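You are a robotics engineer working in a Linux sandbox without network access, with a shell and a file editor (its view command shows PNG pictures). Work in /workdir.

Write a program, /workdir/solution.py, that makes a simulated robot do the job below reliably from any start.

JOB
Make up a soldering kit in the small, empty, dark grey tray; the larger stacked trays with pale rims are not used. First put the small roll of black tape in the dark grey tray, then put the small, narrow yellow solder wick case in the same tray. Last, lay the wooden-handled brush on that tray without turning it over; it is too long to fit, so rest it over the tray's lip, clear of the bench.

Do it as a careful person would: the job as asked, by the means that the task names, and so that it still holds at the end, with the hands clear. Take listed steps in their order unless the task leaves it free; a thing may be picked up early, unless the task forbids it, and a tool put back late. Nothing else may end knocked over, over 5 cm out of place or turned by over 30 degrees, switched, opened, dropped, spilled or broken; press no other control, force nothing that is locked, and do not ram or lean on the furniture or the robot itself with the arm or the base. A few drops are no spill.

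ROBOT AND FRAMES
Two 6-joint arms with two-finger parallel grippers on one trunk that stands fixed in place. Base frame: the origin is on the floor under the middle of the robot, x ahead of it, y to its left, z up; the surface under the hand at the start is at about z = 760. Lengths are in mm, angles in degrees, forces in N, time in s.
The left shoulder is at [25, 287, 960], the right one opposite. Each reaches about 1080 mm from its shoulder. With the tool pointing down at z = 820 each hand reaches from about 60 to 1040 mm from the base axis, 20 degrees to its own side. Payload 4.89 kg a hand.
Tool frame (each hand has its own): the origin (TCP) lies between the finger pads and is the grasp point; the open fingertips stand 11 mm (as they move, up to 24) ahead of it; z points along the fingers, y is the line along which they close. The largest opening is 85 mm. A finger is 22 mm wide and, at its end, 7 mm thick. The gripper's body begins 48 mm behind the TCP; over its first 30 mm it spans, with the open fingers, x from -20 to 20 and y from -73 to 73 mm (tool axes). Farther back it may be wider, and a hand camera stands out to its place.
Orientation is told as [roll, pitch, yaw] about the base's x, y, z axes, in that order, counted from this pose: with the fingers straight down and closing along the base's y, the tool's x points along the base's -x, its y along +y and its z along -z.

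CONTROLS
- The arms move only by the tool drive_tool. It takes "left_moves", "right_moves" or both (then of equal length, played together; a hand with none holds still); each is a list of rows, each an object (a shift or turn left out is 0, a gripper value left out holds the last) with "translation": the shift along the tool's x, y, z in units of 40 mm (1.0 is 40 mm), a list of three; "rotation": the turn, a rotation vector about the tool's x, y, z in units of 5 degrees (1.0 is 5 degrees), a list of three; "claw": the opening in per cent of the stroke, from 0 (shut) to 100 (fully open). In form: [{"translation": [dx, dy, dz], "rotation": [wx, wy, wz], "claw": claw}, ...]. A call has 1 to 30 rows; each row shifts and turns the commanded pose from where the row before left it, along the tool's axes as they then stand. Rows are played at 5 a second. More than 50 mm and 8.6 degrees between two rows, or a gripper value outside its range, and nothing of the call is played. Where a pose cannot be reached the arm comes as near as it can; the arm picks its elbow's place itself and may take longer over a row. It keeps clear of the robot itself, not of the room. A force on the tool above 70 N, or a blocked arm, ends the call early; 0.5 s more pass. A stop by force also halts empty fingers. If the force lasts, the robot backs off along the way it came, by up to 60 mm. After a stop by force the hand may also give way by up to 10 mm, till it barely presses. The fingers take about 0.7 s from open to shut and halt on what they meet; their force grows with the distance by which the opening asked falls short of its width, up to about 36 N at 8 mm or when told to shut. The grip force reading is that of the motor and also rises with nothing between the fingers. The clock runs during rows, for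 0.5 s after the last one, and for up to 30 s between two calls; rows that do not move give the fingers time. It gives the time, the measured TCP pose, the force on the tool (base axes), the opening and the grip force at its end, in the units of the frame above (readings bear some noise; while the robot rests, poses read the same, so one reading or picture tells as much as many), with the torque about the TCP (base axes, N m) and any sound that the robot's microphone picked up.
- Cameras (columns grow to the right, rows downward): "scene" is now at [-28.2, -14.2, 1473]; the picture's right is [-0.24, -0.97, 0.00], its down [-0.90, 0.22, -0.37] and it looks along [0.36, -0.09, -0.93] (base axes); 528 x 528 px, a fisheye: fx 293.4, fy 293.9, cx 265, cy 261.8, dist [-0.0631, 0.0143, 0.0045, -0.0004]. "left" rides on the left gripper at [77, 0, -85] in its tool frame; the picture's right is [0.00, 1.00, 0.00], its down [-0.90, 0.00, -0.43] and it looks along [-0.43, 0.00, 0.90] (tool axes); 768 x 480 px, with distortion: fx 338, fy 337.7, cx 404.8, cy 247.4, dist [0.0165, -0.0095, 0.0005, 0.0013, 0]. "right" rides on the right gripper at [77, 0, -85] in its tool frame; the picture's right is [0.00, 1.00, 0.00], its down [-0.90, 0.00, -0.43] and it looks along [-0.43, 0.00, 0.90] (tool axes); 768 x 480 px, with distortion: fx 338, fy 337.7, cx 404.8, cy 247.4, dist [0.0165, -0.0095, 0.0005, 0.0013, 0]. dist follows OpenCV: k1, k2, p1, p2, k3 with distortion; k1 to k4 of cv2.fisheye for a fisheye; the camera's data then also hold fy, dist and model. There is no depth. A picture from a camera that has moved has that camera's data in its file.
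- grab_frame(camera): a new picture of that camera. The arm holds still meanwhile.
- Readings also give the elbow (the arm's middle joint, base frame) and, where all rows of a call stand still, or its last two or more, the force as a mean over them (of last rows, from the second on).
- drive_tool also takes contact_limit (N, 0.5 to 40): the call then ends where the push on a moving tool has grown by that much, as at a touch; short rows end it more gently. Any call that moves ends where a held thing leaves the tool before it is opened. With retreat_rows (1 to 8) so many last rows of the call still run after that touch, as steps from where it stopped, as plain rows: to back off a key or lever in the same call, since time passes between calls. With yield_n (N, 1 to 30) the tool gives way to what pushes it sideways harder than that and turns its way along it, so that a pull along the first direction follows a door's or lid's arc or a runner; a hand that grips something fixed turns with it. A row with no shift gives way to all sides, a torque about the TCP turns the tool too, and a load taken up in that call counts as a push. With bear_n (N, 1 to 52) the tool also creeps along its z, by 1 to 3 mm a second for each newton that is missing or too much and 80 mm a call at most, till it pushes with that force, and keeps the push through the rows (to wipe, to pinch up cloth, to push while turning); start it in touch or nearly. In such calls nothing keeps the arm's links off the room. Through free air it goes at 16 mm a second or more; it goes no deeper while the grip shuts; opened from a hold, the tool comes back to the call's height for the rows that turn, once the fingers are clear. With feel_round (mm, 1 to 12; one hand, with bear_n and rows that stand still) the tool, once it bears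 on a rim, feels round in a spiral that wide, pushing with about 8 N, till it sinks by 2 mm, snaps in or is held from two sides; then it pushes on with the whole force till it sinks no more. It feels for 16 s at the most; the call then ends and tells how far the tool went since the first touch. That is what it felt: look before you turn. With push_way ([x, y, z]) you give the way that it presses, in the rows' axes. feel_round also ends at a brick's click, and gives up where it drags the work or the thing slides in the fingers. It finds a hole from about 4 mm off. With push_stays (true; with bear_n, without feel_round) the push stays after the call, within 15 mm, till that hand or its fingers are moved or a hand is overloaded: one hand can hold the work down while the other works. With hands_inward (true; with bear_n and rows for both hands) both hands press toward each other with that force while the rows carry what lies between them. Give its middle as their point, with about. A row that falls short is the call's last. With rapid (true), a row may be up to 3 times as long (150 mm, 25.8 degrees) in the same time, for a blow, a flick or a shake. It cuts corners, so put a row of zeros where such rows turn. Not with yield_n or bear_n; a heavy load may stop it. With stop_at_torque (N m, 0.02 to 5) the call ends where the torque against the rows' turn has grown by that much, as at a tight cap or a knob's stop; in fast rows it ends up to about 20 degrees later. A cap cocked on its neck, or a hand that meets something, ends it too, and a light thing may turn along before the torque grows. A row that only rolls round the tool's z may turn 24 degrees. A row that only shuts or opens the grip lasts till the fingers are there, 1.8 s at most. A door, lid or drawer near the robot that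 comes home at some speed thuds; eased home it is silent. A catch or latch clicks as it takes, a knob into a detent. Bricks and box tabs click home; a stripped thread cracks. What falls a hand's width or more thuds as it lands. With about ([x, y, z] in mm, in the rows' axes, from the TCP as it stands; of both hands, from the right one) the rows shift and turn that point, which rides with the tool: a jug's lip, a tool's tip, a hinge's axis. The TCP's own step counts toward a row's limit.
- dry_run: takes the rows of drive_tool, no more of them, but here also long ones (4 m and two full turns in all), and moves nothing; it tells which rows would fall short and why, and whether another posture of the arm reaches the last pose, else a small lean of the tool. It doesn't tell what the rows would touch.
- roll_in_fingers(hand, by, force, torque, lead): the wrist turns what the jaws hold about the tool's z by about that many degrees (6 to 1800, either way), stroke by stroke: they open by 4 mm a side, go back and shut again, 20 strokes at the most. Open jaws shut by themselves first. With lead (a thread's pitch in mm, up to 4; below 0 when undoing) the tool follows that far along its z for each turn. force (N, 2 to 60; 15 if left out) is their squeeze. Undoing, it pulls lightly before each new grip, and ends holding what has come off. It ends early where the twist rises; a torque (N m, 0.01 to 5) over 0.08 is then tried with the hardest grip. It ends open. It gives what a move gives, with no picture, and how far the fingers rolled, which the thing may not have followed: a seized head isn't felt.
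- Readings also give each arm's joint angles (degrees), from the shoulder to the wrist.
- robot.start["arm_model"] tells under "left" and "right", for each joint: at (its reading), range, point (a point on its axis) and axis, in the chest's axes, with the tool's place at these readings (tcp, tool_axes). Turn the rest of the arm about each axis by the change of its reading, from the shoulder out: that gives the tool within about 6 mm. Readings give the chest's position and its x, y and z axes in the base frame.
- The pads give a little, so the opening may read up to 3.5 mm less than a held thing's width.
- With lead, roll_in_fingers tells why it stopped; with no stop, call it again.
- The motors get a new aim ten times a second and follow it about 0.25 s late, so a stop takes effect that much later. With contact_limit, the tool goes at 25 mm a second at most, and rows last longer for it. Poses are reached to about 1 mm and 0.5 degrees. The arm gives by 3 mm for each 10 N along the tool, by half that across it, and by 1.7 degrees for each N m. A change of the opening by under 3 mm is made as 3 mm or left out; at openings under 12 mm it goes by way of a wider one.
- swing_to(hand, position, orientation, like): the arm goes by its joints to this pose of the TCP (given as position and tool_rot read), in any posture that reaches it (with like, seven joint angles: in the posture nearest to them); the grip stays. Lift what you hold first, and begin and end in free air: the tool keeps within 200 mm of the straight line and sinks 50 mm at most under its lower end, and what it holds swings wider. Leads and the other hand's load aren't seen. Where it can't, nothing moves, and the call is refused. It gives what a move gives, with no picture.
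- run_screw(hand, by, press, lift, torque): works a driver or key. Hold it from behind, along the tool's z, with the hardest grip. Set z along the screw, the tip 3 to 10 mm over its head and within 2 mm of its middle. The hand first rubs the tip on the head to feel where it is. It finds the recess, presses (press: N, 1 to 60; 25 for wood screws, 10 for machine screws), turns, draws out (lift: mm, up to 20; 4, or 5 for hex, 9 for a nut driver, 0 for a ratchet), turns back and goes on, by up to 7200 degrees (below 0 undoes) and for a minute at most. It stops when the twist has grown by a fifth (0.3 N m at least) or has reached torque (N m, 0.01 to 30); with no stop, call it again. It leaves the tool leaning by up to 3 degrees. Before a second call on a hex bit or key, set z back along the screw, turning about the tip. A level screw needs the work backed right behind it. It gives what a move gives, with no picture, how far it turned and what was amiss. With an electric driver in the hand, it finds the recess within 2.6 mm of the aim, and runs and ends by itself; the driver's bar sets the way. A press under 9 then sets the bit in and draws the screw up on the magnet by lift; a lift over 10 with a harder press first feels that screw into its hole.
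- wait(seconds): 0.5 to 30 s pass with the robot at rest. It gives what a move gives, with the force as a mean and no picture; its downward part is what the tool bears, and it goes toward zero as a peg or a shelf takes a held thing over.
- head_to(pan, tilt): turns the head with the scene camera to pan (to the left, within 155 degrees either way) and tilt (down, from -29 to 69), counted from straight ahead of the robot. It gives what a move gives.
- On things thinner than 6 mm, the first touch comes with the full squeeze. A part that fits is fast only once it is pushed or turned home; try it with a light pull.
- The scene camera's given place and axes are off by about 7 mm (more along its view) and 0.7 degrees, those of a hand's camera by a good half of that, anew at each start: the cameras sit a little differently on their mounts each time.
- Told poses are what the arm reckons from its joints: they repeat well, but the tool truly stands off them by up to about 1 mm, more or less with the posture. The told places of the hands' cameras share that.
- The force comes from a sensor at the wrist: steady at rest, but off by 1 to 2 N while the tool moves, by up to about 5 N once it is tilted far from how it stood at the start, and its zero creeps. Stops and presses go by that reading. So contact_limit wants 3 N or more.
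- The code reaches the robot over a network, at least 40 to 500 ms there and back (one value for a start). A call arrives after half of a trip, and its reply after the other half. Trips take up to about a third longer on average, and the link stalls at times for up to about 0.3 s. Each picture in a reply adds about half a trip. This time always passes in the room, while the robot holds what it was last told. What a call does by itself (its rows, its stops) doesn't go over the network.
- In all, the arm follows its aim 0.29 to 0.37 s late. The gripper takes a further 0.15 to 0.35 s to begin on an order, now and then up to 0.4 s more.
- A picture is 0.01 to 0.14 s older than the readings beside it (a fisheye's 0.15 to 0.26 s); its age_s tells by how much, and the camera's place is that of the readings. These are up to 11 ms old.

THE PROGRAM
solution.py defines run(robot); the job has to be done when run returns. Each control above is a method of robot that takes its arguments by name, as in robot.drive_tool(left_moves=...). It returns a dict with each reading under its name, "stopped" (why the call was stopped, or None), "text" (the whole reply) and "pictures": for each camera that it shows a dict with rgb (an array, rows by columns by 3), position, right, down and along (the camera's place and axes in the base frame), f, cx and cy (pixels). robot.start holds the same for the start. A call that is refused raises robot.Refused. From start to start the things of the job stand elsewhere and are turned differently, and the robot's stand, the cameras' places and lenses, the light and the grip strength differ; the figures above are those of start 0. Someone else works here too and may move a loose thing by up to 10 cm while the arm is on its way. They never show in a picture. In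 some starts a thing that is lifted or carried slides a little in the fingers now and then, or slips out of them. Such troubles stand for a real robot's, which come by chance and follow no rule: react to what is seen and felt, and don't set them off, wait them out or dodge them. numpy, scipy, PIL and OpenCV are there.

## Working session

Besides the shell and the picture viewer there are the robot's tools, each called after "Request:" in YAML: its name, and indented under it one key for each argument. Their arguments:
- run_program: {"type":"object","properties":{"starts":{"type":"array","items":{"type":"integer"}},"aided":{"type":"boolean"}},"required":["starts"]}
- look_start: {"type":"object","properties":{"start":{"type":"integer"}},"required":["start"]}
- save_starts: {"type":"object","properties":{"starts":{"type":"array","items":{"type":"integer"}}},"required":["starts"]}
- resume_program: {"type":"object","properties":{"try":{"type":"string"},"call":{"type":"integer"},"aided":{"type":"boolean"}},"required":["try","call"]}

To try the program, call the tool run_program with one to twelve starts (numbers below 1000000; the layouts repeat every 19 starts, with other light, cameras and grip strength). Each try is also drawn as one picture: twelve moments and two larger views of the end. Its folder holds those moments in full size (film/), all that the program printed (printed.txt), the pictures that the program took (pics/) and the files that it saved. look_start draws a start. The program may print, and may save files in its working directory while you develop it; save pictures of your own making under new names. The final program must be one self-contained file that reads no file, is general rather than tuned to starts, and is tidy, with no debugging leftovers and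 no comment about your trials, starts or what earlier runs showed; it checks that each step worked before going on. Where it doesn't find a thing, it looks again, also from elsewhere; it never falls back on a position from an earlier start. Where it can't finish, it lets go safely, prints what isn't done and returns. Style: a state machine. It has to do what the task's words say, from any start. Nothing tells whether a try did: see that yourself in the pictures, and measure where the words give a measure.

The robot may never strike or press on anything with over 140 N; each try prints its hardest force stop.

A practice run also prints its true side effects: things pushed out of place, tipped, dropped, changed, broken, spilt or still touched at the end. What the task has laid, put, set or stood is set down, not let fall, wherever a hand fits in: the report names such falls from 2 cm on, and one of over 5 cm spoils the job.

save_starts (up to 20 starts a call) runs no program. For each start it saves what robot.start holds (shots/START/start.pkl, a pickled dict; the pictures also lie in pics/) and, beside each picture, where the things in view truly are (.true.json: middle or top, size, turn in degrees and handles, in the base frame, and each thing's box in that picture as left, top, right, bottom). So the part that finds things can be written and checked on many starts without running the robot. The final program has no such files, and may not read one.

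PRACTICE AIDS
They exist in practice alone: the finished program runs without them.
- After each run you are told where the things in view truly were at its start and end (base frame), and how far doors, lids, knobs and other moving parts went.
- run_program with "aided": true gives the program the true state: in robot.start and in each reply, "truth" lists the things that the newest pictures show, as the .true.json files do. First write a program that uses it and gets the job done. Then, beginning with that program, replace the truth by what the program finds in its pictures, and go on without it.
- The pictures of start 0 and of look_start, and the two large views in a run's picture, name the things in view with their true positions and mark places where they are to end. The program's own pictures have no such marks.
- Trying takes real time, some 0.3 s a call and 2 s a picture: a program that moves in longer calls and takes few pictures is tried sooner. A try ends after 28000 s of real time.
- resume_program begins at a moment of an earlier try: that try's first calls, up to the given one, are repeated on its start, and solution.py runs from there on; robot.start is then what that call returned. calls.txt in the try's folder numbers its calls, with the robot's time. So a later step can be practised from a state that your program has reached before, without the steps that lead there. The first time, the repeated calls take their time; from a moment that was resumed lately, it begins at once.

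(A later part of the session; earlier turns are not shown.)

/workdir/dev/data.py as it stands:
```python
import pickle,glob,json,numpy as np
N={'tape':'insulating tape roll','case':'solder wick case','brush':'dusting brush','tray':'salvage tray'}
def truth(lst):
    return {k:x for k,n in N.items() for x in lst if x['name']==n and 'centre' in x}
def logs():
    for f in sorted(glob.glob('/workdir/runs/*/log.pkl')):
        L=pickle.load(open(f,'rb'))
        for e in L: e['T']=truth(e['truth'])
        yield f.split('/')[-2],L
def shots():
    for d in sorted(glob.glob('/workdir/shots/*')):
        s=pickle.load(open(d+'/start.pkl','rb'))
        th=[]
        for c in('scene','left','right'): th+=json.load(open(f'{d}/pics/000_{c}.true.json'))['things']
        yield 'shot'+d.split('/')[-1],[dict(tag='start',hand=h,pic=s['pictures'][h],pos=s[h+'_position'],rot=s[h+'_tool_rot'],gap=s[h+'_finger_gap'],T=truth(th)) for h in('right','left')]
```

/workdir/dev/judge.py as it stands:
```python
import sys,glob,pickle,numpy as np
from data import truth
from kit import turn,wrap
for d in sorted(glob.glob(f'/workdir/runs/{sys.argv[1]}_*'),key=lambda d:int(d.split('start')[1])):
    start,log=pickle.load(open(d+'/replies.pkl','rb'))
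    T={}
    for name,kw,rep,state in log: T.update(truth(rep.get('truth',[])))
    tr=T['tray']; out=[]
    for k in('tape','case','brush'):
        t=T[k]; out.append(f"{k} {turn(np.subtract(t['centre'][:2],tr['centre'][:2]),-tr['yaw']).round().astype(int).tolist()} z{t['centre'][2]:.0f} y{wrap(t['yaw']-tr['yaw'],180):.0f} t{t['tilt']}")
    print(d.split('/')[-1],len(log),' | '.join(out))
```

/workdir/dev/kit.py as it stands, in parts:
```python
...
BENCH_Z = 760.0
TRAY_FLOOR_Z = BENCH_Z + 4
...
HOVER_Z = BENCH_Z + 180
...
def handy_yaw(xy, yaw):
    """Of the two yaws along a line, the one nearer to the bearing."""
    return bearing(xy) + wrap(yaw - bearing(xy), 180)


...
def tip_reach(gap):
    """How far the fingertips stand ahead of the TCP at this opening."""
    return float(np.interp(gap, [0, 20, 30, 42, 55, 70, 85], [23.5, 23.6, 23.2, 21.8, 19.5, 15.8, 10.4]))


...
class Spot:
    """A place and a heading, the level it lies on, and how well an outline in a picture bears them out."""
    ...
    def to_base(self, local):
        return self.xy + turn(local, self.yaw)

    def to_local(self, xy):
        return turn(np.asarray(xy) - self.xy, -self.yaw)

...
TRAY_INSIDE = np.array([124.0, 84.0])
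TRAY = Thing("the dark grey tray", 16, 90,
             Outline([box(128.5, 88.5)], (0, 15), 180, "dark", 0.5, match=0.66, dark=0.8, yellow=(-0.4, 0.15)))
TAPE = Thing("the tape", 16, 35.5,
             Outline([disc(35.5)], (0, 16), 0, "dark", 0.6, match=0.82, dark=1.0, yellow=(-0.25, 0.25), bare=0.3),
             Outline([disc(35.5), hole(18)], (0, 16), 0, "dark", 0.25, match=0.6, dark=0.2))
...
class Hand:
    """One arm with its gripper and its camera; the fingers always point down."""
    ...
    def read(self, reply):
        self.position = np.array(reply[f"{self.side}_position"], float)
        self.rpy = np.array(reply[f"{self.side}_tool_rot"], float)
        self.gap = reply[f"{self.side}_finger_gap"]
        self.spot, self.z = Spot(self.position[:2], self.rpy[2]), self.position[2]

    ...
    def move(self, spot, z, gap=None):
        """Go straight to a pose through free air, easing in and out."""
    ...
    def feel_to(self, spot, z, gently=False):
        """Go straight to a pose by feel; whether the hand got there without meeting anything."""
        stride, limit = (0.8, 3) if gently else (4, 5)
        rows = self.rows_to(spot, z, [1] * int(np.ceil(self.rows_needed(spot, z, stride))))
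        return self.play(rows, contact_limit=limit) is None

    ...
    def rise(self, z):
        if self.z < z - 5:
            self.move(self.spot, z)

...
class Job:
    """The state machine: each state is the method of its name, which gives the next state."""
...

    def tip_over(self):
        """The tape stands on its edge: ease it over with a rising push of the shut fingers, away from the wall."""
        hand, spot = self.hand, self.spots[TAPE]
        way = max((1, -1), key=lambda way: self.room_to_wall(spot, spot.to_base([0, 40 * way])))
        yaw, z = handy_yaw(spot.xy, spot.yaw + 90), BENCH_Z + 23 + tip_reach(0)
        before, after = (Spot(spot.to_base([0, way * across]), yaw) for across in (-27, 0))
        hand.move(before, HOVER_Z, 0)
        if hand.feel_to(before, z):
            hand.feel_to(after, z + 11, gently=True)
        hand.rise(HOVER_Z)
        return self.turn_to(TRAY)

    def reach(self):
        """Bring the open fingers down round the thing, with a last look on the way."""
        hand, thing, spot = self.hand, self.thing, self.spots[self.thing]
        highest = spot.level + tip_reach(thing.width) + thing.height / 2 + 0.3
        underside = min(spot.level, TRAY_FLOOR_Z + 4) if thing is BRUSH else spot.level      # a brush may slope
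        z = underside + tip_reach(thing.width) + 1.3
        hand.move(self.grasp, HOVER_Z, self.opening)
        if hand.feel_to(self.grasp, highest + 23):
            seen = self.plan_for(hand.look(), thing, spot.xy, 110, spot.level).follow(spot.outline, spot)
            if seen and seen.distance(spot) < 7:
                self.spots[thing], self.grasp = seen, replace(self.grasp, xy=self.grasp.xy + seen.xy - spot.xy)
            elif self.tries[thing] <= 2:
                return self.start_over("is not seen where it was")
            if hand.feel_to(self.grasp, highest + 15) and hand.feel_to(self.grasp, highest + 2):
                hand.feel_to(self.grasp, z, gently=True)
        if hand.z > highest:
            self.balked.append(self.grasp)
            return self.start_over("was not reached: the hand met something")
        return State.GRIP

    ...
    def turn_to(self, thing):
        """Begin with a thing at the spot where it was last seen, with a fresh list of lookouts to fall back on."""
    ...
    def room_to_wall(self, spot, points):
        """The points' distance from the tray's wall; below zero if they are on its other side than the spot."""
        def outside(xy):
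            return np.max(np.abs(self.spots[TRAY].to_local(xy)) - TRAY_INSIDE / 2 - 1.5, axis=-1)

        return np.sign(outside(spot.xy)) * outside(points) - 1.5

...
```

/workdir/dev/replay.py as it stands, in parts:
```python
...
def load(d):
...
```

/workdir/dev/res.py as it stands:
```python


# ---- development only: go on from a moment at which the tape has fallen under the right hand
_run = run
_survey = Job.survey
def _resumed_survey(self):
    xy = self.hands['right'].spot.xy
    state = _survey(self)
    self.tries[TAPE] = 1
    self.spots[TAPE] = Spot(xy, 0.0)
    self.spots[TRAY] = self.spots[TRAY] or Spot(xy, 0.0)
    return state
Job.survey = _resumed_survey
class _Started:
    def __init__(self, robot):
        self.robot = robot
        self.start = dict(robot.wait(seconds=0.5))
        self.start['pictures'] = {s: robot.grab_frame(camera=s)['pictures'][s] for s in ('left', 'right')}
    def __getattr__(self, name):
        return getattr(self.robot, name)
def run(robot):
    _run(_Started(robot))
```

```bash
cd /workdir/dev; cp kit.py ../solution.py; python tr.py 021_start107 | cut -c1-230; python - <<'E'
import pickle
start,log=pickle.load(open('/workdir/runs/021_start107/replies.pkl','rb'))
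for i,(name,kw,rep,state) in enumerate(log[:24],1):
    if state=='tip_over': print(i,len(kw['right_moves']),kw.get('contact_limit'),rep['right_position'],rep['right_finger_gap'],rep['right_wrist_force'],rep['stopped'])
E
```

```text
5 survey -> INSPECT dark r [ 451 -300 1100. ] 0.1 gap 85 ([583, -127], 168, 760, 0.93, 0.95) || tape [625, -69, 777] y-170 t90 L[-27, -65] ; case [495, -268, 764] y88 t0 L[59, 157] ; brush [506, 164, 766] y38 t0 L[138, -268] ; tra
7 inspect -> LOCATE tape r [ 582 -127 939] -12 gap 85 ([625, -69], 10, 760, 0.93, 1.0) || 
9 locate -> TIP_OVER tape r [625. -69 940] -6.6 gap 85 ([624, -69], 10, 760, 1.0, 1.0) || 
15 tip_over -> INSPECT dark r [624 -68 941] -79 gap 0.0 ([583, -126], 169, 760, 1.0, 1.0) || 
19 inspect -> LOCATE tape r [ 497 -113 939] -12 gap 85 ([624, -69], 10, 760, 1.0, 1.0) || tape [622, -53, 777] y-170 t90 L[-108, -84] ; tray [499, -113, 768] y168 t0 L[0, 0]
21 locate -> TIP_OVER tape r [624 -70 939] -6.3 gap 85 ([620, -53], 10, 760, 1.0, 1.0) || 
27 tip_over -> INSPECT dark r [620 -55. 940] -80 gap 0.0 ([497, -113], 169, 760, 1.0, 1.0) || 
29 inspect -> LOCATE tape r [ 497 -112 940] -12 gap 85 ([620, -53], 10, 760, 1.0, 1.0) || tape [621, -45, 777] y-170 t90 L[-105, -92]
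31 locate -> TIP_OVER tape r [622. -52 939] -5.2 gap 85 ([619, -44], 9, 760, 1.0, 1.0) || 
37 tip_over -> INSPECT dark r [619 -46 939] -81 gap 0.0 ([497, -113], 168, 760, 1.0, 1.0) || 
39 inspect -> LOCATE tape r [ 497 -113 939] -12 gap 85 ([619, -44], 9, 760, 1.0, 1.0) || tape [619, -37, 777] y-171 t90 L[-102, -99]
41 locate -> TIP_OVER tape r [619 -44 940] -4.2 gap 85 ([618, -37], 8, 760, 1.0, 1.0) || 
47 tip_over -> INSPECT dark r [618 -38 940] -82 gap 0.0 ([496, -113], 169, 760, 1.0, 1.0) || 
49 inspect -> LOCATE tape r [ 496 -112 939] -12 gap 85 ([618, -37], 8, 760, 1.0, 1.0) || tape [618, -28, 777] y-172 t90 L[-99, -108]
51 locate -> TIP_OVER tape r [618 -37 939. ] -3.5 gap 85 ([617, -28], 8, 760, 1.0, 1.0) || 
57 tip_over -> INSPECT dark r [617 -30 940] -82 gap 0.0 ([496, -113], 168, 760, 1.0, 1.0) || 
59 inspect -> LOCATE tape r [ 496 -113 939] -13 gap 84 ([617, -28], 8, 760, 1.0, 1.0) || tape [617, -20, 777] y-172 t90 L[-96, -116]
61 locate -> TIP_OVER tape r [616 -27 940] -2.4 gap 84 ([616, -20], 8, 760, 1.0, 1.0) || 
67 tip_over -> INSPECT dark r [615 -22 940. ] -82 gap 0.0 ([497, -113], 169, 760, 1.0, 1.0) || 
69 inspect -> LOCATE tape r [ 497 -113. 939] -13 gap 85 ([616, -20], 8, 760, 1.0, 1.0) || tape [616, -13, 777] y-172 t90 L[-94, -122]
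71 locate -> TIP_OVER tape r [616 -20 940] -1.9 gap 85 ([614, -13], 8, 760, 1.0, 1.0) || 
77 tip_over -> INSPECT dark r [614 -14 939] -81 gap 0.0 ([497, -113], 168, 760, 1.0, 1.0) || 
79 inspect -> LOCATE tape r [ 497 -113 940] -13 gap 84 ([614, -13], 8, 760, 1.0, 1.0) || tape [615, -5, 777] y-172 t90 L[-91, -130]
79 locate -> FINISH tape r [ 497 -113 940] -13 gap 84 ([614, -13], 8, 760, 1.0, 1.0) || 
80 finish -> END tape r [ 279 -479 1101] -0.2 gap 84 ([614, -13], 8, 760, 1.0, 1.0) || 
10 12 None [629.2, -97.2, 940.6] 0.0 [0.0, 0.2, 0.0] None
11 30 5 [629.2, -96.9, 823.8] 0.0 [-0.2, 0.1, 0.8] None
12 4 5 [629.6, -97.0, 808.7] 0.0 [-0.2, -0.4, 0.9] None
13 30 3 [625.8, -73.6, 814.4] 0.0 [0.2, -0.1, 0.3] None
14 7 3 [624.8, -68.2, 814.9] 0.0 [0.5, 0.0, 0.4] None
15 6 None [624.1, -68.4, 941.3] 0.0 [0.1, -0.2, 0.1] None
22 12 None [624.9, -80.1, 939.9] 0.0 [-0.5, 0.1, 0.2] None
23 30 5 [624.6, -79.9, 823.4] 0.0 [0.0, 0.4, 1.0] None
24 4 5 [624.4, -79.3, 807.2] 0.0 [0.1, -0.2, 0.7] None
```

```bash
cd /workdir/dev; cat > probe.py <<'E'


def run(robot):
    r = _Started(robot)
    hand = Hand(r, 'right')
    def tape():
        rep = r.grab_frame(camera='right')
        t = [x for x in rep['truth'] if x['name'] == 'insulating tape roll' and 'centre' in x]
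        return t[0] if t else None
    for h0, slope in RAMPS:
        t = tape()
        if t is None or not 60 < t['tilt'] < 120:
            break
        spot = Spot(np.array(t['centre'][:2], float), t['yaw'] + 180)
        yaw = handy_yaw(spot.xy, spot.yaw + 90)
        at = lambda a: Spot(spot.to_base([0, a]), yaw)
        z = BENCH_Z + h0 + tip_reach(0)
        hand.move(at(-27), HOVER_Z, 0)
        hand.feel_to(at(-27), z)
        print('ramp', h0, slope)
        for a in range(-21, 10, 3):
            hand.feel_to(at(a), z + slope * (a + 27), gently=True)
            t = tape()
            print('  at %.1f h %.1f' % (spot.to_local(hand.spot.xy)[1], hand.z - BENCH_Z - tip_reach(0)), t and ('%.0f' % spot.to_local(t['centre'][:2])[1], t['centre'][2], t['tilt']))
            if t and not 40 < t['tilt'] < 140:
                break
        hand.rise(HOVER_Z)
E
(cat kit.py; sed -n '/^class _Started/,/getattr(self.robot/p' res.py; echo "RAMPS = [(23, 0.41), (21, 0.6), (26, 0.42)]"; cat probe.py) > ../solution.py
```

```text
(no output)
```

Request:
resume_program:
  try: "017_start107"
  call: 37
  aided: true

```text
start 107: the program ran to its end; ended at 187 s after 84 calls; force stops 0; side effects: none; picture: runs/022_start107/film.png
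truly, at the start (base frame, mm): insulating tape roll middle [507.0, -356.0, 768.0], turned -140.0 degrees; salvage tray top [585.0, -127.0, 764.0], turned 168.0 degrees; solder wick case middle [495.0, -268.0, 764.0], turned 88.0 degrees; dusting brush middle [506.0, 164.0, 766.0], turned 38.0 degrees; salvage tray middle [585.0, -127.0, 768.0], turned 168.0 degrees; mini computer middle [560.0, -632.0, 779.0], turned 90.0 degrees; flux carton middle [726.0, 185.0, 782.0], turned 82.0 degrees; monitor middle [535.0, -840.0, 974.0], turned 90.0 degrees; foam-lined tray middle [780.0, -498.0, 766.0], turned 97.0 degrees; foam-lined tray middle [803.0, -496.0, 778.0], turned 94.0 degrees; rosin lid middle [713.0, -122.0, 803.0], turned 90.0 degrees; glue carton middle [735.0, 293.0, 781.0], turned 85.0 degrees; rosin pot middle [713.0, -122.0, 779.0], turned 90.0 degrees; gel pen middle [857.0, 201.0, 815.0], turned 84.0 degrees; ballpoint pen middle [869.0, 207.0, 827.0], turned 89.0 degrees; keyboard cord middle [824.0, -689.0, 765.0]
truly, at the end (base frame, mm): insulating tape roll middle [620.0, -40.0, 777.0], turned -170.0 degrees; salvage tray top [499.0, -113.0, 764.0], turned 168.0 degrees; solder wick case middle [495.0, -268.0, 764.0], turned 88.0 degrees; dusting brush middle [506.0, 164.0, 766.0], turned 38.0 degrees; salvage tray middle [499.0, -113.0, 768.0], turned 168.0 degrees; rosin lid middle [713.0, -122.0, 803.0], turned 90.0 degrees; rosin pot middle [713.0, -122.0, 779.0], turned 90.0 degrees; coin buzzer middle [728.0, -137.0, 762.0], turned 90.0 degrees; flux carton middle [726.0, 185.0, 782.0], turned 82.0 degrees; gel pen middle [857.0, 201.0, 815.0], turned 84.0 degrees; ballpoint pen middle [869.0, 207.0, 827.0], turned 89.0 degrees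; pen cup middle [851.0, 214.0, 790.0], turned 90.0 degrees; pull tab middle [945.0, -65.0, 760.0], turned 90.0 degrees; glue carton middle [735.0, 293.0, 781.0], turned 85.0 degrees; pocket screwdriver middle [1012.0, 59.0, 841.0], turned 90.0 degrees; tissue middle [997.0, -168.0, 824.0], its own corners [[1051.0, -148.0, 766.0], [1079.0, -179.0, 837.0], [949.0, -228.0, 848.0], [912.0, -155.0, 813.0]], 61% lying open
ramp 23 0.41
  at -21.5 h 25.7 ('0', 777.0, 90)
  at -17.7 h 26.8 ('1', 777.0, 90)
  at -14.7 h 28.0 ('4', 777.0, 90)
  at -11.5 h 29.2 ('7', 777.0, 90)
  at -9.6 h 30.1 ('9', 777.0, 90)
  at -6.1 h 32.3 ('12', 777.0, 92)
  at -3.0 h 32.4 ('15', 778.0, 94)
  at -0.0 h 33.8 ('16', 778.0, 99)
  at 3.0 h 35.7 ('18', 779.0, 103)
  at 6.7 h 36.5 ('20', 779.0, 109)
  at 8.7 h 37.4 ('20', 779.0, 112)
ramp 21 0.6
  at -21.1 h 24.4 ('0', 777.0, 90)
  at -18.6 h 26.4 ('1', 777.0, 90)
  at -14.9 h 27.4 ('4', 777.0, 90)
  at -11.9 h 30.2 ('7', 777.0, 92)
  at -9.1 h 32.1 ('9', 777.0, 91)
  at -5.8 h 33.1 ('12', 778.0, 95)
  at -3.0 h 36.1 ('13', 778.0, 99)
  at 0.6 h 37.0 ('10', 777.0, 90)
  at 2.5 h 38.9 ('10', 777.0, 90)
  at 6.0 h 40.7 ('10', 777.0, 90)
  at 8.8 h 42.6 ('10', 777.0, 90)
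ramp 26 0.42
  at -20.9 h 27.8 ('0', 777.0, 90)
  at -18.1 h 29.9 ('1', 777.0, 90)
  at -14.7 h 31.0 ('4', 777.0, 90)
  at -12.2 h 32.3 ('6', 778.0, 93)
  at -8.9 h 34.1 ('8', 778.0, 98)
  at -6.4 h 34.4 ('9', 778.0, 102)
  at -2.6 h 35.9 ('11', 779.0, 108)
  at 0.7 h 38.0 ('5', 777.0, 90)
  at 2.8 h 38.6 ('5', 777.0, 90)
  at 5.3 h 39.2 ('5', 777.0, 90)
  at 8.7 h 41.6 ('5', 777.0, 90)
```

```bash
cd /workdir/dev; python - <<'E'
s=open('/workdir/dev/kit.py').read()
a=s[s.index('    def tip_over'):s.index('    def reach')]
b='''    def tip_over(self):
        """The tape stands on its edge: ease it over, away from the wall, with a rising push just under its top."""
        hand, spot = self.hand, self.spots[TAPE]
        way = max((1, -1), key=lambda way: self.room_to_wall(spot, spot.to_base([0, 40 * way])))
        in_tray = np.all(np.abs(self.spots[TRAY].to_local(spot.xy)) < TRAY_INSIDE / 2)
        yaw, z = handy_yaw(spot.xy, spot.yaw + 90), (TRAY_FLOOR_Z if in_tray else BENCH_Z) + 29 + tip_reach(0)
        before, after = (Spot(spot.to_base([0, way * across]), yaw) for across in (-27, 12))
        hand.move(before, HOVER_Z, 0)
        if hand.feel_to(before, z + 5) and hand.feel_to(before, z, gently=True):
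            hand.feel_to(after, z + 7, gently=True)
        hand.rise(HOVER_Z)
        return self.turn_to(TRAY)

'''
open('/workdir/dev/kit.py','w').write(s.replace(a,b))
E
cat > probe2.py <<'E'


def run(robot):
    r = _Started(robot)
    job = Job(r)
    hand = job.hand
    def tape():
        rep = r.grab_frame(camera='right')
        t = [x for x in rep['truth'] if x['name'] == 'insulating tape roll' and 'centre' in x]
        return t[0] if t else None
    plain = tip_reach
    for offset in OFFSETS:
        t = tape()
        if t is None or not 60 < t['tilt'] < 120:
            break
        job.spots[TAPE] = spot = Spot(np.array(t['centre'][:2], float), t['yaw'] + 180)
        job.spots[TRAY] = Spot(np.array([585.0, -127.0]), 168.0)
        globals()['tip_reach'] = lambda gap: plain(gap) + offset
        job.tip_over()
        t = tape()
        print('offset', offset, t and (spot.to_local(t['centre'][:2]).round().tolist(), t['tilt']))
E
mk(){ (cat kit.py; sed -n '/^class _Started/,/getattr(self.robot/p' res.py; echo "OFFSETS = $1"; cat probe2.py) > ../solution.py; }; mk "[-4, 4, -2, 2, 0]"
```

```text
(no output)
```

Request:
resume_program:
  try: "017_start107"
  call: 37
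  aided: true

```text
start 107: the program ran to its end; ended at 187 s after 38 calls; force stops 0; side effects: none; picture: runs/023_start107/film.png
truly, at the start (base frame, mm): insulating tape roll middle [507.0, -356.0, 768.0], turned -140.0 degrees; salvage tray top [585.0, -127.0, 764.0], turned 168.0 degrees; solder wick case middle [495.0, -268.0, 764.0], turned 88.0 degrees; dusting brush middle [506.0, 164.0, 766.0], turned 38.0 degrees; salvage tray middle [585.0, -127.0, 768.0], turned 168.0 degrees; mini computer middle [560.0, -632.0, 779.0], turned 90.0 degrees; flux carton middle [726.0, 185.0, 782.0], turned 82.0 degrees; monitor middle [535.0, -840.0, 974.0], turned 90.0 degrees; foam-lined tray middle [780.0, -498.0, 766.0], turned 97.0 degrees; foam-lined tray middle [803.0, -496.0, 778.0], turned 94.0 degrees; rosin lid middle [713.0, -122.0, 803.0], turned 90.0 degrees; glue carton middle [735.0, 293.0, 781.0], turned 85.0 degrees; rosin pot middle [713.0, -122.0, 779.0], turned 90.0 degrees; gel pen middle [857.0, 201.0, 815.0], turned 84.0 degrees; ballpoint pen middle [869.0, 207.0, 827.0], turned 89.0 degrees; keyboard cord middle [824.0, -689.0, 765.0]
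truly, at the end (base frame, mm): insulating tape roll middle [614.0, -2.0, 768.0], turned -170.0 degrees; salvage tray top [585.0, -127.0, 764.0], turned 168.0 degrees; solder wick case middle [495.0, -268.0, 764.0], turned 88.0 degrees; dusting brush middle [506.0, 164.0, 766.0], turned 38.0 degrees; salvage tray middle [585.0, -127.0, 768.0], turned 168.0 degrees; rosin lid middle [713.0, -122.0, 803.0], turned 90.0 degrees; rosin pot middle [713.0, -122.0, 779.0], turned 90.0 degrees; coin buzzer middle [728.0, -137.0, 762.0], turned 90.0 degrees; flux carton middle [726.0, 185.0, 782.0], turned 82.0 degrees; gel pen middle [857.0, 201.0, 815.0], turned 84.0 degrees; ballpoint pen middle [869.0, 207.0, 827.0], turned 89.0 degrees; pen cup middle [851.0, 214.0, 790.0], turned 90.0 degrees; glue carton middle [735.0, 293.0, 781.0], turned 85.0 degrees; pull tab middle [945.0, -65.0, 760.0], turned 90.0 degrees; pocket screwdriver middle [1012.0, 59.0, 841.0], turned 90.0 degrees; tissue middle [997.0, -168.0, 824.0], its own corners [[1051.0, -148.0, 766.0], [1079.0, -179.0, 837.0], [949.0, -228.0, 848.0], [912.0, -155.0, 813.0]], 61% lying open
offset -4 ([0.0, 23.0], 90)
offset 4 ([0.0, 0.0], 90)
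offset -2 ([0.0, 23.0], 90)
offset 2 ([1.0, 21.0], 180)
```

```bash
cd /workdir; sed -i 's/^OFFSETS = .*/OFFSETS = [2, 1, 0]/' solution.py
```

```text
(no output)
```

Request:
resume_program:
  try: "017_start107"
  call: 37
  aided: true

```text
start 107: the program ran to its end; ended at 113 s after 13 calls; force stops 0; side effects: none; picture: runs/024_start107/film.png
truly, at the start (base frame, mm): insulating tape roll middle [507.0, -356.0, 768.0], turned -140.0 degrees; salvage tray top [585.0, -127.0, 764.0], turned 168.0 degrees; solder wick case middle [495.0, -268.0, 764.0], turned 88.0 degrees; dusting brush middle [506.0, 164.0, 766.0], turned 38.0 degrees; salvage tray middle [585.0, -127.0, 768.0], turned 168.0 degrees; mini computer middle [560.0, -632.0, 779.0], turned 90.0 degrees; flux carton middle [726.0, 185.0, 782.0], turned 82.0 degrees; monitor middle [535.0, -840.0, 974.0], turned 90.0 degrees; foam-lined tray middle [780.0, -498.0, 766.0], turned 97.0 degrees; foam-lined tray middle [803.0, -496.0, 778.0], turned 94.0 degrees; rosin lid middle [713.0, -122.0, 803.0], turned 90.0 degrees; glue carton middle [735.0, 293.0, 781.0], turned 85.0 degrees; rosin pot middle [713.0, -122.0, 779.0], turned 90.0 degrees; gel pen middle [857.0, 201.0, 815.0], turned 84.0 degrees; ballpoint pen middle [869.0, 207.0, 827.0], turned 89.0 degrees; keyboard cord middle [824.0, -689.0, 765.0]
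truly, at the end (base frame, mm): insulating tape roll middle [622.0, -51.0, 768.0], turned -170.0 degrees; salvage tray top [585.0, -127.0, 764.0], turned 168.0 degrees; solder wick case middle [495.0, -268.0, 764.0], turned 88.0 degrees; dusting brush middle [506.0, 164.0, 766.0], turned 38.0 degrees; salvage tray middle [585.0, -127.0, 768.0], turned 168.0 degrees; rosin lid middle [713.0, -122.0, 803.0], turned 90.0 degrees; rosin pot middle [713.0, -122.0, 779.0], turned 90.0 degrees; coin buzzer middle [728.0, -137.0, 762.0], turned 90.0 degrees; flux carton middle [726.0, 185.0, 782.0], turned 82.0 degrees; gel pen middle [857.0, 201.0, 815.0], turned 84.0 degrees; pull tab middle [945.0, -65.0, 760.0], turned 90.0 degrees; ballpoint pen middle [869.0, 207.0, 827.0], turned 89.0 degrees; pen cup middle [851.0, 214.0, 790.0], turned 90.0 degrees; glue carton middle [735.0, 293.0, 781.0], turned 85.0 degrees; tissue middle [997.0, -168.0, 824.0], its own corners [[1051.0, -148.0, 766.0], [1079.0, -179.0, 837.0], [949.0, -228.0, 848.0], [912.0, -155.0, 813.0]], 61% lying open; tissue pack middle [1002.0, -139.0, 794.0], turned 93.0 degrees
offset 2 ([0.0, 18.0], 180)
```

```bash
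cd /workdir; sed -i 's/^OFFSETS = .*/OFFSETS = [-2, -1, 0]/' solution.py
```

```text
(no output)
```

Request:
resume_program:
  try: "017_start107"
  call: 37
  aided: true

```text
start 107: the program ran to its end; ended at 114 s after 13 calls; force stops 0; side effects: none; picture: runs/025_start107/film.png
truly, at the start (base frame, mm): insulating tape roll middle [507.0, -356.0, 768.0], turned -140.0 degrees; salvage tray top [585.0, -127.0, 764.0], turned 168.0 degrees; solder wick case middle [495.0, -268.0, 764.0], turned 88.0 degrees; dusting brush middle [506.0, 164.0, 766.0], turned 38.0 degrees; salvage tray middle [585.0, -127.0, 768.0], turned 168.0 degrees; mini computer middle [560.0, -632.0, 779.0], turned 90.0 degrees; flux carton middle [726.0, 185.0, 782.0], turned 82.0 degrees; monitor middle [535.0, -840.0, 974.0], turned 90.0 degrees; foam-lined tray middle [780.0, -498.0, 766.0], turned 97.0 degrees; foam-lined tray middle [803.0, -496.0, 778.0], turned 94.0 degrees; rosin lid middle [713.0, -122.0, 803.0], turned 90.0 degrees; glue carton middle [735.0, 293.0, 781.0], turned 85.0 degrees; rosin pot middle [713.0, -122.0, 779.0], turned 90.0 degrees; gel pen middle [857.0, 201.0, 815.0], turned 84.0 degrees; ballpoint pen middle [869.0, 207.0, 827.0], turned 89.0 degrees; keyboard cord middle [824.0, -689.0, 765.0]
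truly, at the end (base frame, mm): insulating tape roll middle [619.0, -38.0, 768.0], turned -170.0 degrees; salvage tray top [499.0, -113.0, 764.0], turned 168.0 degrees; solder wick case middle [495.0, -268.0, 764.0], turned 88.0 degrees; dusting brush middle [506.0, 164.0, 766.0], turned 38.0 degrees; salvage tray middle [499.0, -113.0, 768.0], turned 168.0 degrees; rosin lid middle [713.0, -122.0, 803.0], turned 90.0 degrees; rosin pot middle [713.0, -122.0, 779.0], turned 90.0 degrees; coin buzzer middle [728.0, -137.0, 762.0], turned 90.0 degrees; flux carton middle [726.0, 185.0, 782.0], turned 82.0 degrees; gel pen middle [857.0, 201.0, 815.0], turned 84.0 degrees; pull tab middle [945.0, -65.0, 760.0], turned 90.0 degrees; ballpoint pen middle [869.0, 207.0, 827.0], turned 89.0 degrees; pen cup middle [851.0, 214.0, 790.0], turned 90.0 degrees; glue carton middle [735.0, 293.0, 781.0], turned 85.0 degrees; tissue middle [997.0, -168.0, 824.0], its own corners [[1051.0, -148.0, 766.0], [1079.0, -179.0, 837.0], [949.0, -228.0, 848.0], [912.0, -155.0, 813.0]], 61% lying open; tissue pack middle [1002.0, -139.0, 794.0], turned 93.0 degrees
offset -2 ([-1.0, 32.0], 180)
```

```bash
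cd /workdir/dev; sed -i 's/else BENCH_Z) + 29 + tip_reach(0)/else BENCH_Z) + 29.5 + tip_reach(0)/' kit.py; awk '{ if (length>m) m=length } END {print m}' kit.py; cat kit.py tail.py res.py > ../solution.py; grep -l "TIP_OVER" ../runs/*/trace.txt; for d in 011_start50 017_start109; do python tr.py $d | grep -m2 TIP_OVER | cut -c1-200; done; sed -n 34,39p ../runs/017_start109/calls.txt
```

```text
117
../runs/007_start50/trace.txt
../runs/011_start50/trace.txt
../runs/017_start107/trace.txt
../runs/017_start109/trace.txt
../runs/021_start107/trace.txt
71 locate -> TIP_OVER tape l [ 579 -132 939] -12 gap 85 ([580, -133], 93, 760, 0.89, 1.0) || 
38 locate -> TIP_OVER tape r [429 38 939] 5.5 gap 85 ([430, 45], 122, 760, 1.0, 1.0) || tape [432, 44, 777] y-57 t90 L[-37, 59]
34 74.3 s drive_tool
35 75.6 s drive_tool
36 77.6 s drive_tool
37 80.6 s drive_tool
38 80.7 s grab_frame
39 83.0 s drive_tool
```

Request:
resume_program:
  try: "017_start107"
  call: 37
  aided: true

```text
start 107: the program ran to its end; ended at 301 s after 98 calls; force stops 0; side effects: none; picture: runs/026_start107/film.png
truly, at the start (base frame, mm): insulating tape roll middle [507.0, -356.0, 768.0], turned -140.0 degrees; salvage tray top [585.0, -127.0, 764.0], turned 168.0 degrees; solder wick case middle [495.0, -268.0, 764.0], turned 88.0 degrees; dusting brush middle [506.0, 164.0, 766.0], turned 38.0 degrees; salvage tray middle [585.0, -127.0, 768.0], turned 168.0 degrees; mini computer middle [560.0, -632.0, 779.0], turned 90.0 degrees; flux carton middle [726.0, 185.0, 782.0], turned 82.0 degrees; monitor middle [535.0, -840.0, 974.0], turned 90.0 degrees; foam-lined tray middle [780.0, -498.0, 766.0], turned 97.0 degrees; foam-lined tray middle [803.0, -496.0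, 778.0], turned 94.0 degrees; rosin lid middle [713.0, -122.0, 803.0], turned 90.0 degrees; glue carton middle [735.0, 293.0, 781.0], turned 85.0 degrees; rosin pot middle [713.0, -122.0, 779.0], turned 90.0 degrees; gel pen middle [857.0, 201.0, 815.0], turned 84.0 degrees; ballpoint pen middle [869.0, 207.0, 827.0], turned 89.0 degrees; keyboard cord middle [824.0, -689.0, 765.0]
truly, at the end (base frame, mm): insulating tape roll middle [557.0, -137.0, 772.0], turned -132.0 degrees; salvage tray top [585.0, -127.0, 764.0], turned 168.0 degrees; solder wick case middle [608.0, -148.0, 768.0], turned 169.0 degrees; dusting brush middle [589.0, -105.0, 781.0], turned -12.0 degrees; salvage tray middle [585.0, -127.0, 768.0], turned 168.0 degrees; video cord middle [450.0, -717.0, 850.0]; monitor middle [535.0, -840.0, 974.0], turned 90.0 degrees; mini computer middle [560.0, -632.0, 779.0], turned 90.0 degrees
truly, parts that move: multimeter dial turns from 0 (shut) to 180 (open) degrees: 0 at the start, 0 to 0 on the way, 0 at the end
the solder wick case is not seen where it was; looking again
the tape: in place
the solder wick case: in place
the brush: in place
```

Request:
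resume_program:
  try: "017_start109"
  call: 37
  aided: true

```text
start 109: the program ran to its end; ended at 275 s after 89 calls; force stops 0; side effects: none; picture: runs/027_start109/film.png
truly, at the start (base frame, mm): insulating tape roll middle [576.0, -33.0, 768.0], turned -90.0 degrees; salvage tray top [400.0, -18.0, 764.0], turned -59.0 degrees; solder wick case middle [491.0, -347.0, 764.0], turned -31.0 degrees; dusting brush middle [510.0, 238.0, 766.0], turned -132.0 degrees; salvage tray middle [400.0, -18.0, 768.0], turned -59.0 degrees; glue carton middle [635.0, 293.0, 781.0], turned 85.0 degrees; flux carton middle [626.0, 185.0, 782.0], turned 82.0 degrees; multimeter dial middle [665.0, 476.0, 926.0], turned to 0.0 degrees (shut 0.0, open 180.0); multimeter middle [661.0, 476.0, 908.0], turned 89.0 degrees; ballpoint pen middle [769.0, 207.0, 827.0], turned 89.0 degrees; gel pen middle [757.0, 201.0, 815.0], turned 84.0 degrees; black test lead middle [742.0, 390.0, 832.0]; red test lead middle [784.0, 316.0, 821.0]; pen cup middle [751.0, 214.0, 790.0], turned 90.0 degrees; soldering tip cleaner middle [709.0, 400.0, 788.0], turned 72.0 degrees; parts cabinet middle [663.0, 506.0, 827.0], turned 89.0 degrees
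truly, at the end (base frame, mm): insulating tape roll middle [373.0, -4.0, 772.0], turned 25.0 degrees; salvage tray top [400.0, -18.0, 764.0], turned -59.0 degrees; solder wick case middle [402.0, -49.0, 768.0], turned -59.0 degrees; dusting brush middle [416.0, 0.0, 781.0], turned 121.0 degrees; salvage tray middle [400.0, -18.0, 768.0], turned -59.0 degrees; video cord middle [350.0, -717.0, 850.0]; mini computer middle [460.0, -632.0, 779.0], turned 90.0 degrees; monitor middle [435.0, -840.0, 974.0], turned 90.0 degrees; multimeter dial middle [665.0, 476.0, 926.0], turned to 0.0 degrees (shut 0.0, open 180.0); multimeter middle [661.0, 476.0, 908.0], turned 89.0 degrees
truly, parts that move: multimeter dial turns from 0 (shut) to 180 (open) degrees: 0 at the start, 0 to 0 on the way, 0 at the end
the tape: in place
the solder wick case: in place
the brush: in place
```

```bash
cd /workdir/dev; for d in 026_start107 027_start109; do python tr.py $d 5 20 | cut -c1-170; done; for d in 011_start50 007_start50; do echo $d; python tr.py $d | grep -B3 -A2 -m1 'TIP_OVER' | cut -c1-250; done; grep -c . ../runs/006_start50/calls.txt; python tr.py 006_start50 | grep -m1 -B2 "t90" | cut -c1-250; python tr.py 006_start53 | grep -m1 -B2 "t90" | cut -c1-250
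```

```text
5 survey -> INSPECT dark r [ 450 -301. 1100] -0.1 gap 85 ([583, -127], 168, 760, 0.91, 0.96) || tape [625, -69, 777] y-170 t90 L[-27, -65] ; case [495, -268, 764] y88 t0 
7 inspect -> LOCATE tape r [ 582 -126 940. ] -12 gap 85 ([625, -69], 10, 760, 0.92, 1.0) || 
9 locate -> TIP_OVER tape r [626 -69. 940. ] -6.3 gap 85 ([624, -70], 11, 760, 1.0, 1.0) || 
16 tip_over -> INSPECT dark r [621 -57. 940] -79 gap 0.0 ([583, -126], 168, 760, 1.0, 1.0) || 
18 inspect -> LOCATE tape r [ 583 -126 939] -12 gap 85 ([619, -45], 0, 760, 1.0, 1.0) || tape [620, -45, 768] y-169 t180 L[-17, -87]
20 locate -> REACH tape r [619 -46 939] -4.0 gap 85 ([619, -45], 0, 760, 1.0, 1.0) || 
5 survey -> INSPECT dark r [ 449 -299 1101] -0.2 gap 85 ([397, -12], 121, 760, 0.85, 1.0) || tape [432, 44, 777] y-57 t90 L[-37, 59] ; case [491, -347, 764] y-31 t0 L[329
7 inspect -> LOCATE tape r [397 -12 940] -1.7 gap 85 ([430, 46], 124, 760, 1.0, 1.0) || 
9 locate -> TIP_OVER tape r [430 46. 939] 6.2 gap 85 ([429, 45], 123, 760, 1.0, 1.0) || 
16 tip_over -> INSPECT dark r [440 51 939] 33 gap 0.0 ([397, -16], 121, 760, 0.87, 1.0) || 
18 inspect -> LOCATE tape r [397 -15 939] -2.5 gap 85 ([445, 56], 0, 760, 1.0, 1.0) || tape [447, 54, 768] y15 t180 L[-38, 77]
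20 locate -> REACH tape r [445 56 940] 7.3 gap 85 ([444, 55], 0, 760, 0.91, 1.0) || 
011_start50
56 search -> LOCATE tape r [ 398 -419 1019] -0.4 gap 85 ([582, -128], 0, 764, 0.82, 1.0) || 
58 locate -> SEARCH tape r [ 582. -128. 939] -12 gap 85 ([582, -128], 0, 764, 0.82, 1.0) || 
69 search -> LOCATE tape l [ 600 -80. 1018] 0.0 gap 85 ([579, -132], 92, 760, 1.0, 1.0) || 
71 locate -> TIP_OVER tape l [ 579 -132 939] -12 gap 85 ([580, -133], 93, 760, 0.89, 1.0) || 
77 tip_over -> INSPECT dark l [ 582 -132 939] 2.6 gap 0.0 ([581, -125], 169, 760, 1.0, 1.0) || 
79 inspect -> LOCATE solde l [ 581 -125 940] -12 gap 85 ([493, -268], 88, 760, 1.0, 1.0) || tape [558, -136, 772] y131 t0 L[23, 14]
007_start50
16 reach -> GRIP tape r [ 506 -354 783] -35 gap 54 ([506, -354], 0, 760, 1.0, np.float64(1.0)) || 
18 grip -> CARRY tape r [ 507 -354 819] -35 gap 34 ([506, -354], 0, 760, 1.0, np.float64(1.0)) ('held', 0.2) || 
21 carry -> LOCATE tape r [568 -90 940] -19 gap 54 ([568, -90], -20, 760, 0.0, 0.0) || 
23 locate -> TIP_OVER tape r [568 -90 939] -8.9 gap 84 ([566, -107], 155, 760, 1.0, np.float64(1.0)) || tape [567, -108, 781] y155 t90 L[22, -15]
29 tip_over -> INSPECT dark r [ 566 -106 940] 65 gap 0.0 ([583, -125], 168, 760, 1.0, np.float64(1.0)) || 
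31 inspect -> LOCATE tape r [ 583. -125 940] -12 gap 85 ([556, -125], 0, 764, 1.0, np.float64(1.0)) || tape [559, -126, 772] y83 t180 L[26, 4]
254
18 grip -> CARRY tape r [ 506 -354 819] -34 gap 34 ([506, -354], 0, 760, 1.0, 1.0) ('held', -0.1) || 
21 carry -> LOCATE tape r [569 -90 940] -19 gap 54 ([569, -90], -20, 760, 0.0, 0.0) || 
23 locate -> SEARCH tape r [568 -91 939] -9.1 gap 84 ([569, -90], -20, 760, 0.0, 0.0) || tape [566, -111, 781] y165 t90 L[22, -12]
37 reach -> GRIP tape r [571 36 783] -11 gap 55 ([571, 36], 0, 760, 0.87, 1.0) || 
40 grip -> LOCATE tape r [571 36 935] -10 gap 54 ([571, 36], 0, 760, 0.87, 1.0) || 
42 locate -> SEARCH tape r [572. 35 939] 3.5 gap 84 ([571, 36], 0, 760, 0.87, 1.0) || tape [571, 40, 777] y170 t90 L[-29, -54] ; tray [532, -7, 768] y169 t0 L[0, 0]Exception ignored on flushing sys.stdout:
BrokenPipeError: [Errno 32] Broken pipe
```

```bash
cd /workdir; sed -n 19,24p runs/007_start50/calls.txt
```

```text
19 46.6 s drive_tool
20 48.2 s drive_tool
21 50.1 s drive_tool
22 51.7 s drive_tool
23 51.8 s grab_frame
24 55.3 s drive_tool
```

Request:
resume_program:
  try: "007_start50"
  call: 22
  aided: true

```text
start 50: the program ran to its end; ended at 175 s after 58 calls; force stops 0; side effects: none; picture: runs/028_start50/film.png
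truly, at the start (base frame, mm): insulating tape roll middle [507.0, -356.0, 768.0], turned -140.0 degrees; salvage tray top [585.0, -127.0, 764.0], turned 168.0 degrees; solder wick case middle [495.0, -268.0, 764.0], turned 88.0 degrees; dusting brush middle [506.0, 164.0, 766.0], turned 38.0 degrees; salvage tray middle [585.0, -127.0, 768.0], turned 168.0 degrees; flux carton middle [726.0, 185.0, 782.0], turned 82.0 degrees; rosin lid middle [713.0, -122.0, 803.0], turned 90.0 degrees; rosin pot middle [713.0, -122.0, 779.0], turned 90.0 degrees; gel pen middle [857.0, 201.0, 815.0], turned 84.0 degrees; coin buzzer middle [728.0, -137.0, 762.0], turned 90.0 degrees; ballpoint pen middle [869.0, 207.0, 827.0], turned 89.0 degrees; glue carton middle [735.0, 293.0, 781.0], turned 85.0 degrees; pen cup middle [851.0, 214.0, 790.0], turned 90.0 degrees; mini computer middle [560.0, -632.0, 779.0], turned 90.0 degrees; marker cap middle [995.0, 5.0, 879.0], turned 90.0 degrees; red test lead middle [884.0, 316.0, 821.0]
truly, at the end (base frame, mm): insulating tape roll middle [560.0, -151.0, 772.0], turned 86.0 degrees; salvage tray top [587.0, -138.0, 764.0], turned 170.0 degrees; solder wick case middle [617.0, -124.0, 768.0], turned 169.0 degrees; dusting brush middle [583.0, -158.0, 786.0], turned -10.0 degrees; salvage tray middle [587.0, -138.0, 768.0], turned 170.0 degrees; video cord middle [450.0, -717.0, 850.0]; monitor middle [535.0, -840.0, 974.0], turned 90.0 degrees; mini computer middle [560.0, -632.0, 779.0], turned 90.0 degrees
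truly, parts that move: multimeter dial turns from 0 (shut) to 180 (open) degrees: 0 at the start, 0 to 0 on the way, 0 at the end
the tape: in place
the solder wick case: in place
the brush: in place
```

```bash
cd /workdir/dev; python tr.py 028_start50 5 42 | cut -c1-200; python judge.py 028; cp kit.py ../solution.py; diff kit_v13.py kit.py; python -m pyflakes kit.py 2>&1 | head
```

```text
5 survey -> INSPECT dark r [ 449 -299 1100] -0.2 gap 84 ([588, -135], 168, 760, 1.0, 1.0) || tape [567, -108, 781] y155 t90 L[22, -15] ; case [495, -268, 764] y88 t0 L[59, 157] ; brush [506, 164, 766]
7 inspect -> LOCATE solde r [ 587 -134 940] -13 gap 84 ([493, -268], 88, 760, 1.0, 1.0) || 
9 locate -> REACH solde r [ 493 -268 940. ] -91 gap 84 ([495, -265], 88, 760, 1.0, 1.0) || 
16 reach -> GRIP solde r [ 495 -265 784] -92 gap 29 ([495, -265], 88, 760, 1.0, 1.0) || 
18 grip -> CARRY solde r [ 495 -265 821. ] -92 gap 10 ([495, -265], 88, 760, 1.0, 1.0) ('held', 0.3) || 
20 carry -> SET_DOWN solde r [ 614 -115 820] -11 gap 10 ([495, -265], 88, 760, 1.0, 1.0) ('held', 0.3) || case [616, -117, 800] y169 t0 L[-28, -16]
27 set_down -> INSPECT dark r [ 612 -115 939] -11 gap 18 ([585, -125], 168, 760, 1.0, 0.39) || STOP z789 F[0, 0, 1] ; case [616, -117, 768] y169 t0 L[-28, -16]
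29 inspect -> LOCATE brush r [ 585. -125 940] -12 gap 85 ([508, 162], 38, 760, 1.0, 1.0) || case [615, -117, 768] y169 t0 L[-27, -16]
32 locate -> REACH brush l [508 161 939] 37 gap 85 ([505, 164], 38, 760, 0.99, 1.0) || 
39 reach -> GRIP brush l [505 164 784] 37 gap 37 ([505, 164], 38, 760, 1.0, 1.0) || 
41 grip -> CARRY brush l [505 164 820. ] 37 gap 18 ([505, 164], 38, 760, 1.0, 1.0) ('held', -0.0) || 
028_start50 55 tape [24, 17] z772 y-84 t180 | case [-27, -19] z768 y-1 t0 | brush [0, 20] z786 y0 t5
75a76,79
> def hole(diameter):
>     return disc(diameter)[::-1]
> 
> 
155c159
<              Outline([disc(35.5)], (0, 16), 0, "dark", 0.25, match=0.64, dark=0.2))
---
>              Outline([disc(35.5), hole(18)], (0, 16), 0, "dark", 0.25, match=0.6, dark=0.2))
618c622
<         """The tape stands on its edge: ease it over with the shut fingers, away from the tray's wall."""
---
>         """The tape stands on its edge: ease it over, away from the wall, with a rising push just under its top."""
621,622c625,627
<         yaw, z = handy_yaw(spot.xy, spot.yaw + 90), BENCH_Z + 29 + tip_reach(0)
<         before, after = (Spot(spot.to_base([0, way * across]), yaw) for across in (-27, -2))
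---
>         in_tray = np.all(np.abs(self.spots[TRAY].to_local(spot.xy)) < TRAY_INSIDE / 2)
>         yaw, z = handy_yaw(spot.xy, spot.yaw + 90), (TRAY_FLOOR_Z if in_tray else BENCH_Z) + 29.5 + tip_reach(0)
>         before, after = (Spot(spot.to_base([0, way * across]), yaw) for across in (-27, 12))
624,625c629,630
<         if hand.feel_to(before, z):
<             hand.feel_to(after, z, gently=True)
---
>         if hand.feel_to(before, z + 5) and hand.feel_to(before, z, gently=True):
>             hand.feel_to(after, z + 7, gently=True)
633c638,639
<         z = min(spot.level, TRAY_FLOOR_Z + 4) + tip_reach(thing.width) + 1.3
---
>         underside = min(spot.level, TRAY_FLOOR_Z + 4) if thing is BRUSH else spot.level      # a brush may slope
>         z = underside + tip_reach(thing.width) + 1.3
679c685
<         at_height = -5 < hand.z - z < 8.5
---
>         at_height = -5 < hand.z - z < (8.5 if thing is BRUSH else 5)
772c778
<                 spot = Plan(view, self.spots[TAPE].xy, 150).search(TAPE_ON_EDGE)
---
>                 spot = self.fallen_tape(view)
788a795,800
>     def fallen_tape(self, view):
>         """The tape's spot if it stands on its edge or lies across the tray's wall."""
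>         upright = Plan(view, self.spots[TAPE].xy, 150).search(TAPE_ON_EDGE)
>         on_lip = Plan(view, self.spots[TRAY].xy, 110, TRAY_LIP_Z).search(TAPE.on_tray)
>         return upright or (on_lip if on_lip and self.room_to_wall(on_lip, on_lip.xy) < 5 else None)
> 
814c826
<         """Measure the held thing and the tray under it once more; whether the tray was seen."""
---
>         """Measure the tray once more, and how the brush lies in the fingers; whether the tray was seen."""
816,818c828,829
<         if thing is not CASE:             # the pads hide most of the case
<             span = int(thing.on_tray.length // 20) * 8
<             guesses = [replace(held, xy=held.to_base([along, 0])) for along in range(-span, span + 1, 8)]
---
>         if thing is BRUSH:                # the pads hide most of the case, and the held tape merges with the tray
>             guesses = [replace(held, xy=held.to_base([along, 0])) for along in range(-56, 57, 8)]
879c890
<             return Spot(np.array([25.0, 19.0]), 90.0)
---
>             return Spot(np.array([25.0, 16.0]), 90.0)
893c904,905
<         inside = np.all(np.abs(corners) < TRAY_INSIDE / 2 + 3)
---
>         leeway = -3.5 if thing is TAPE and thing not in self.done else 3      # near the wall, it may lean on the lip
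>         inside = np.all(np.abs(corners) < TRAY_INSIDE / 2 + leeway)
python3.13: No module named pyflakes
```

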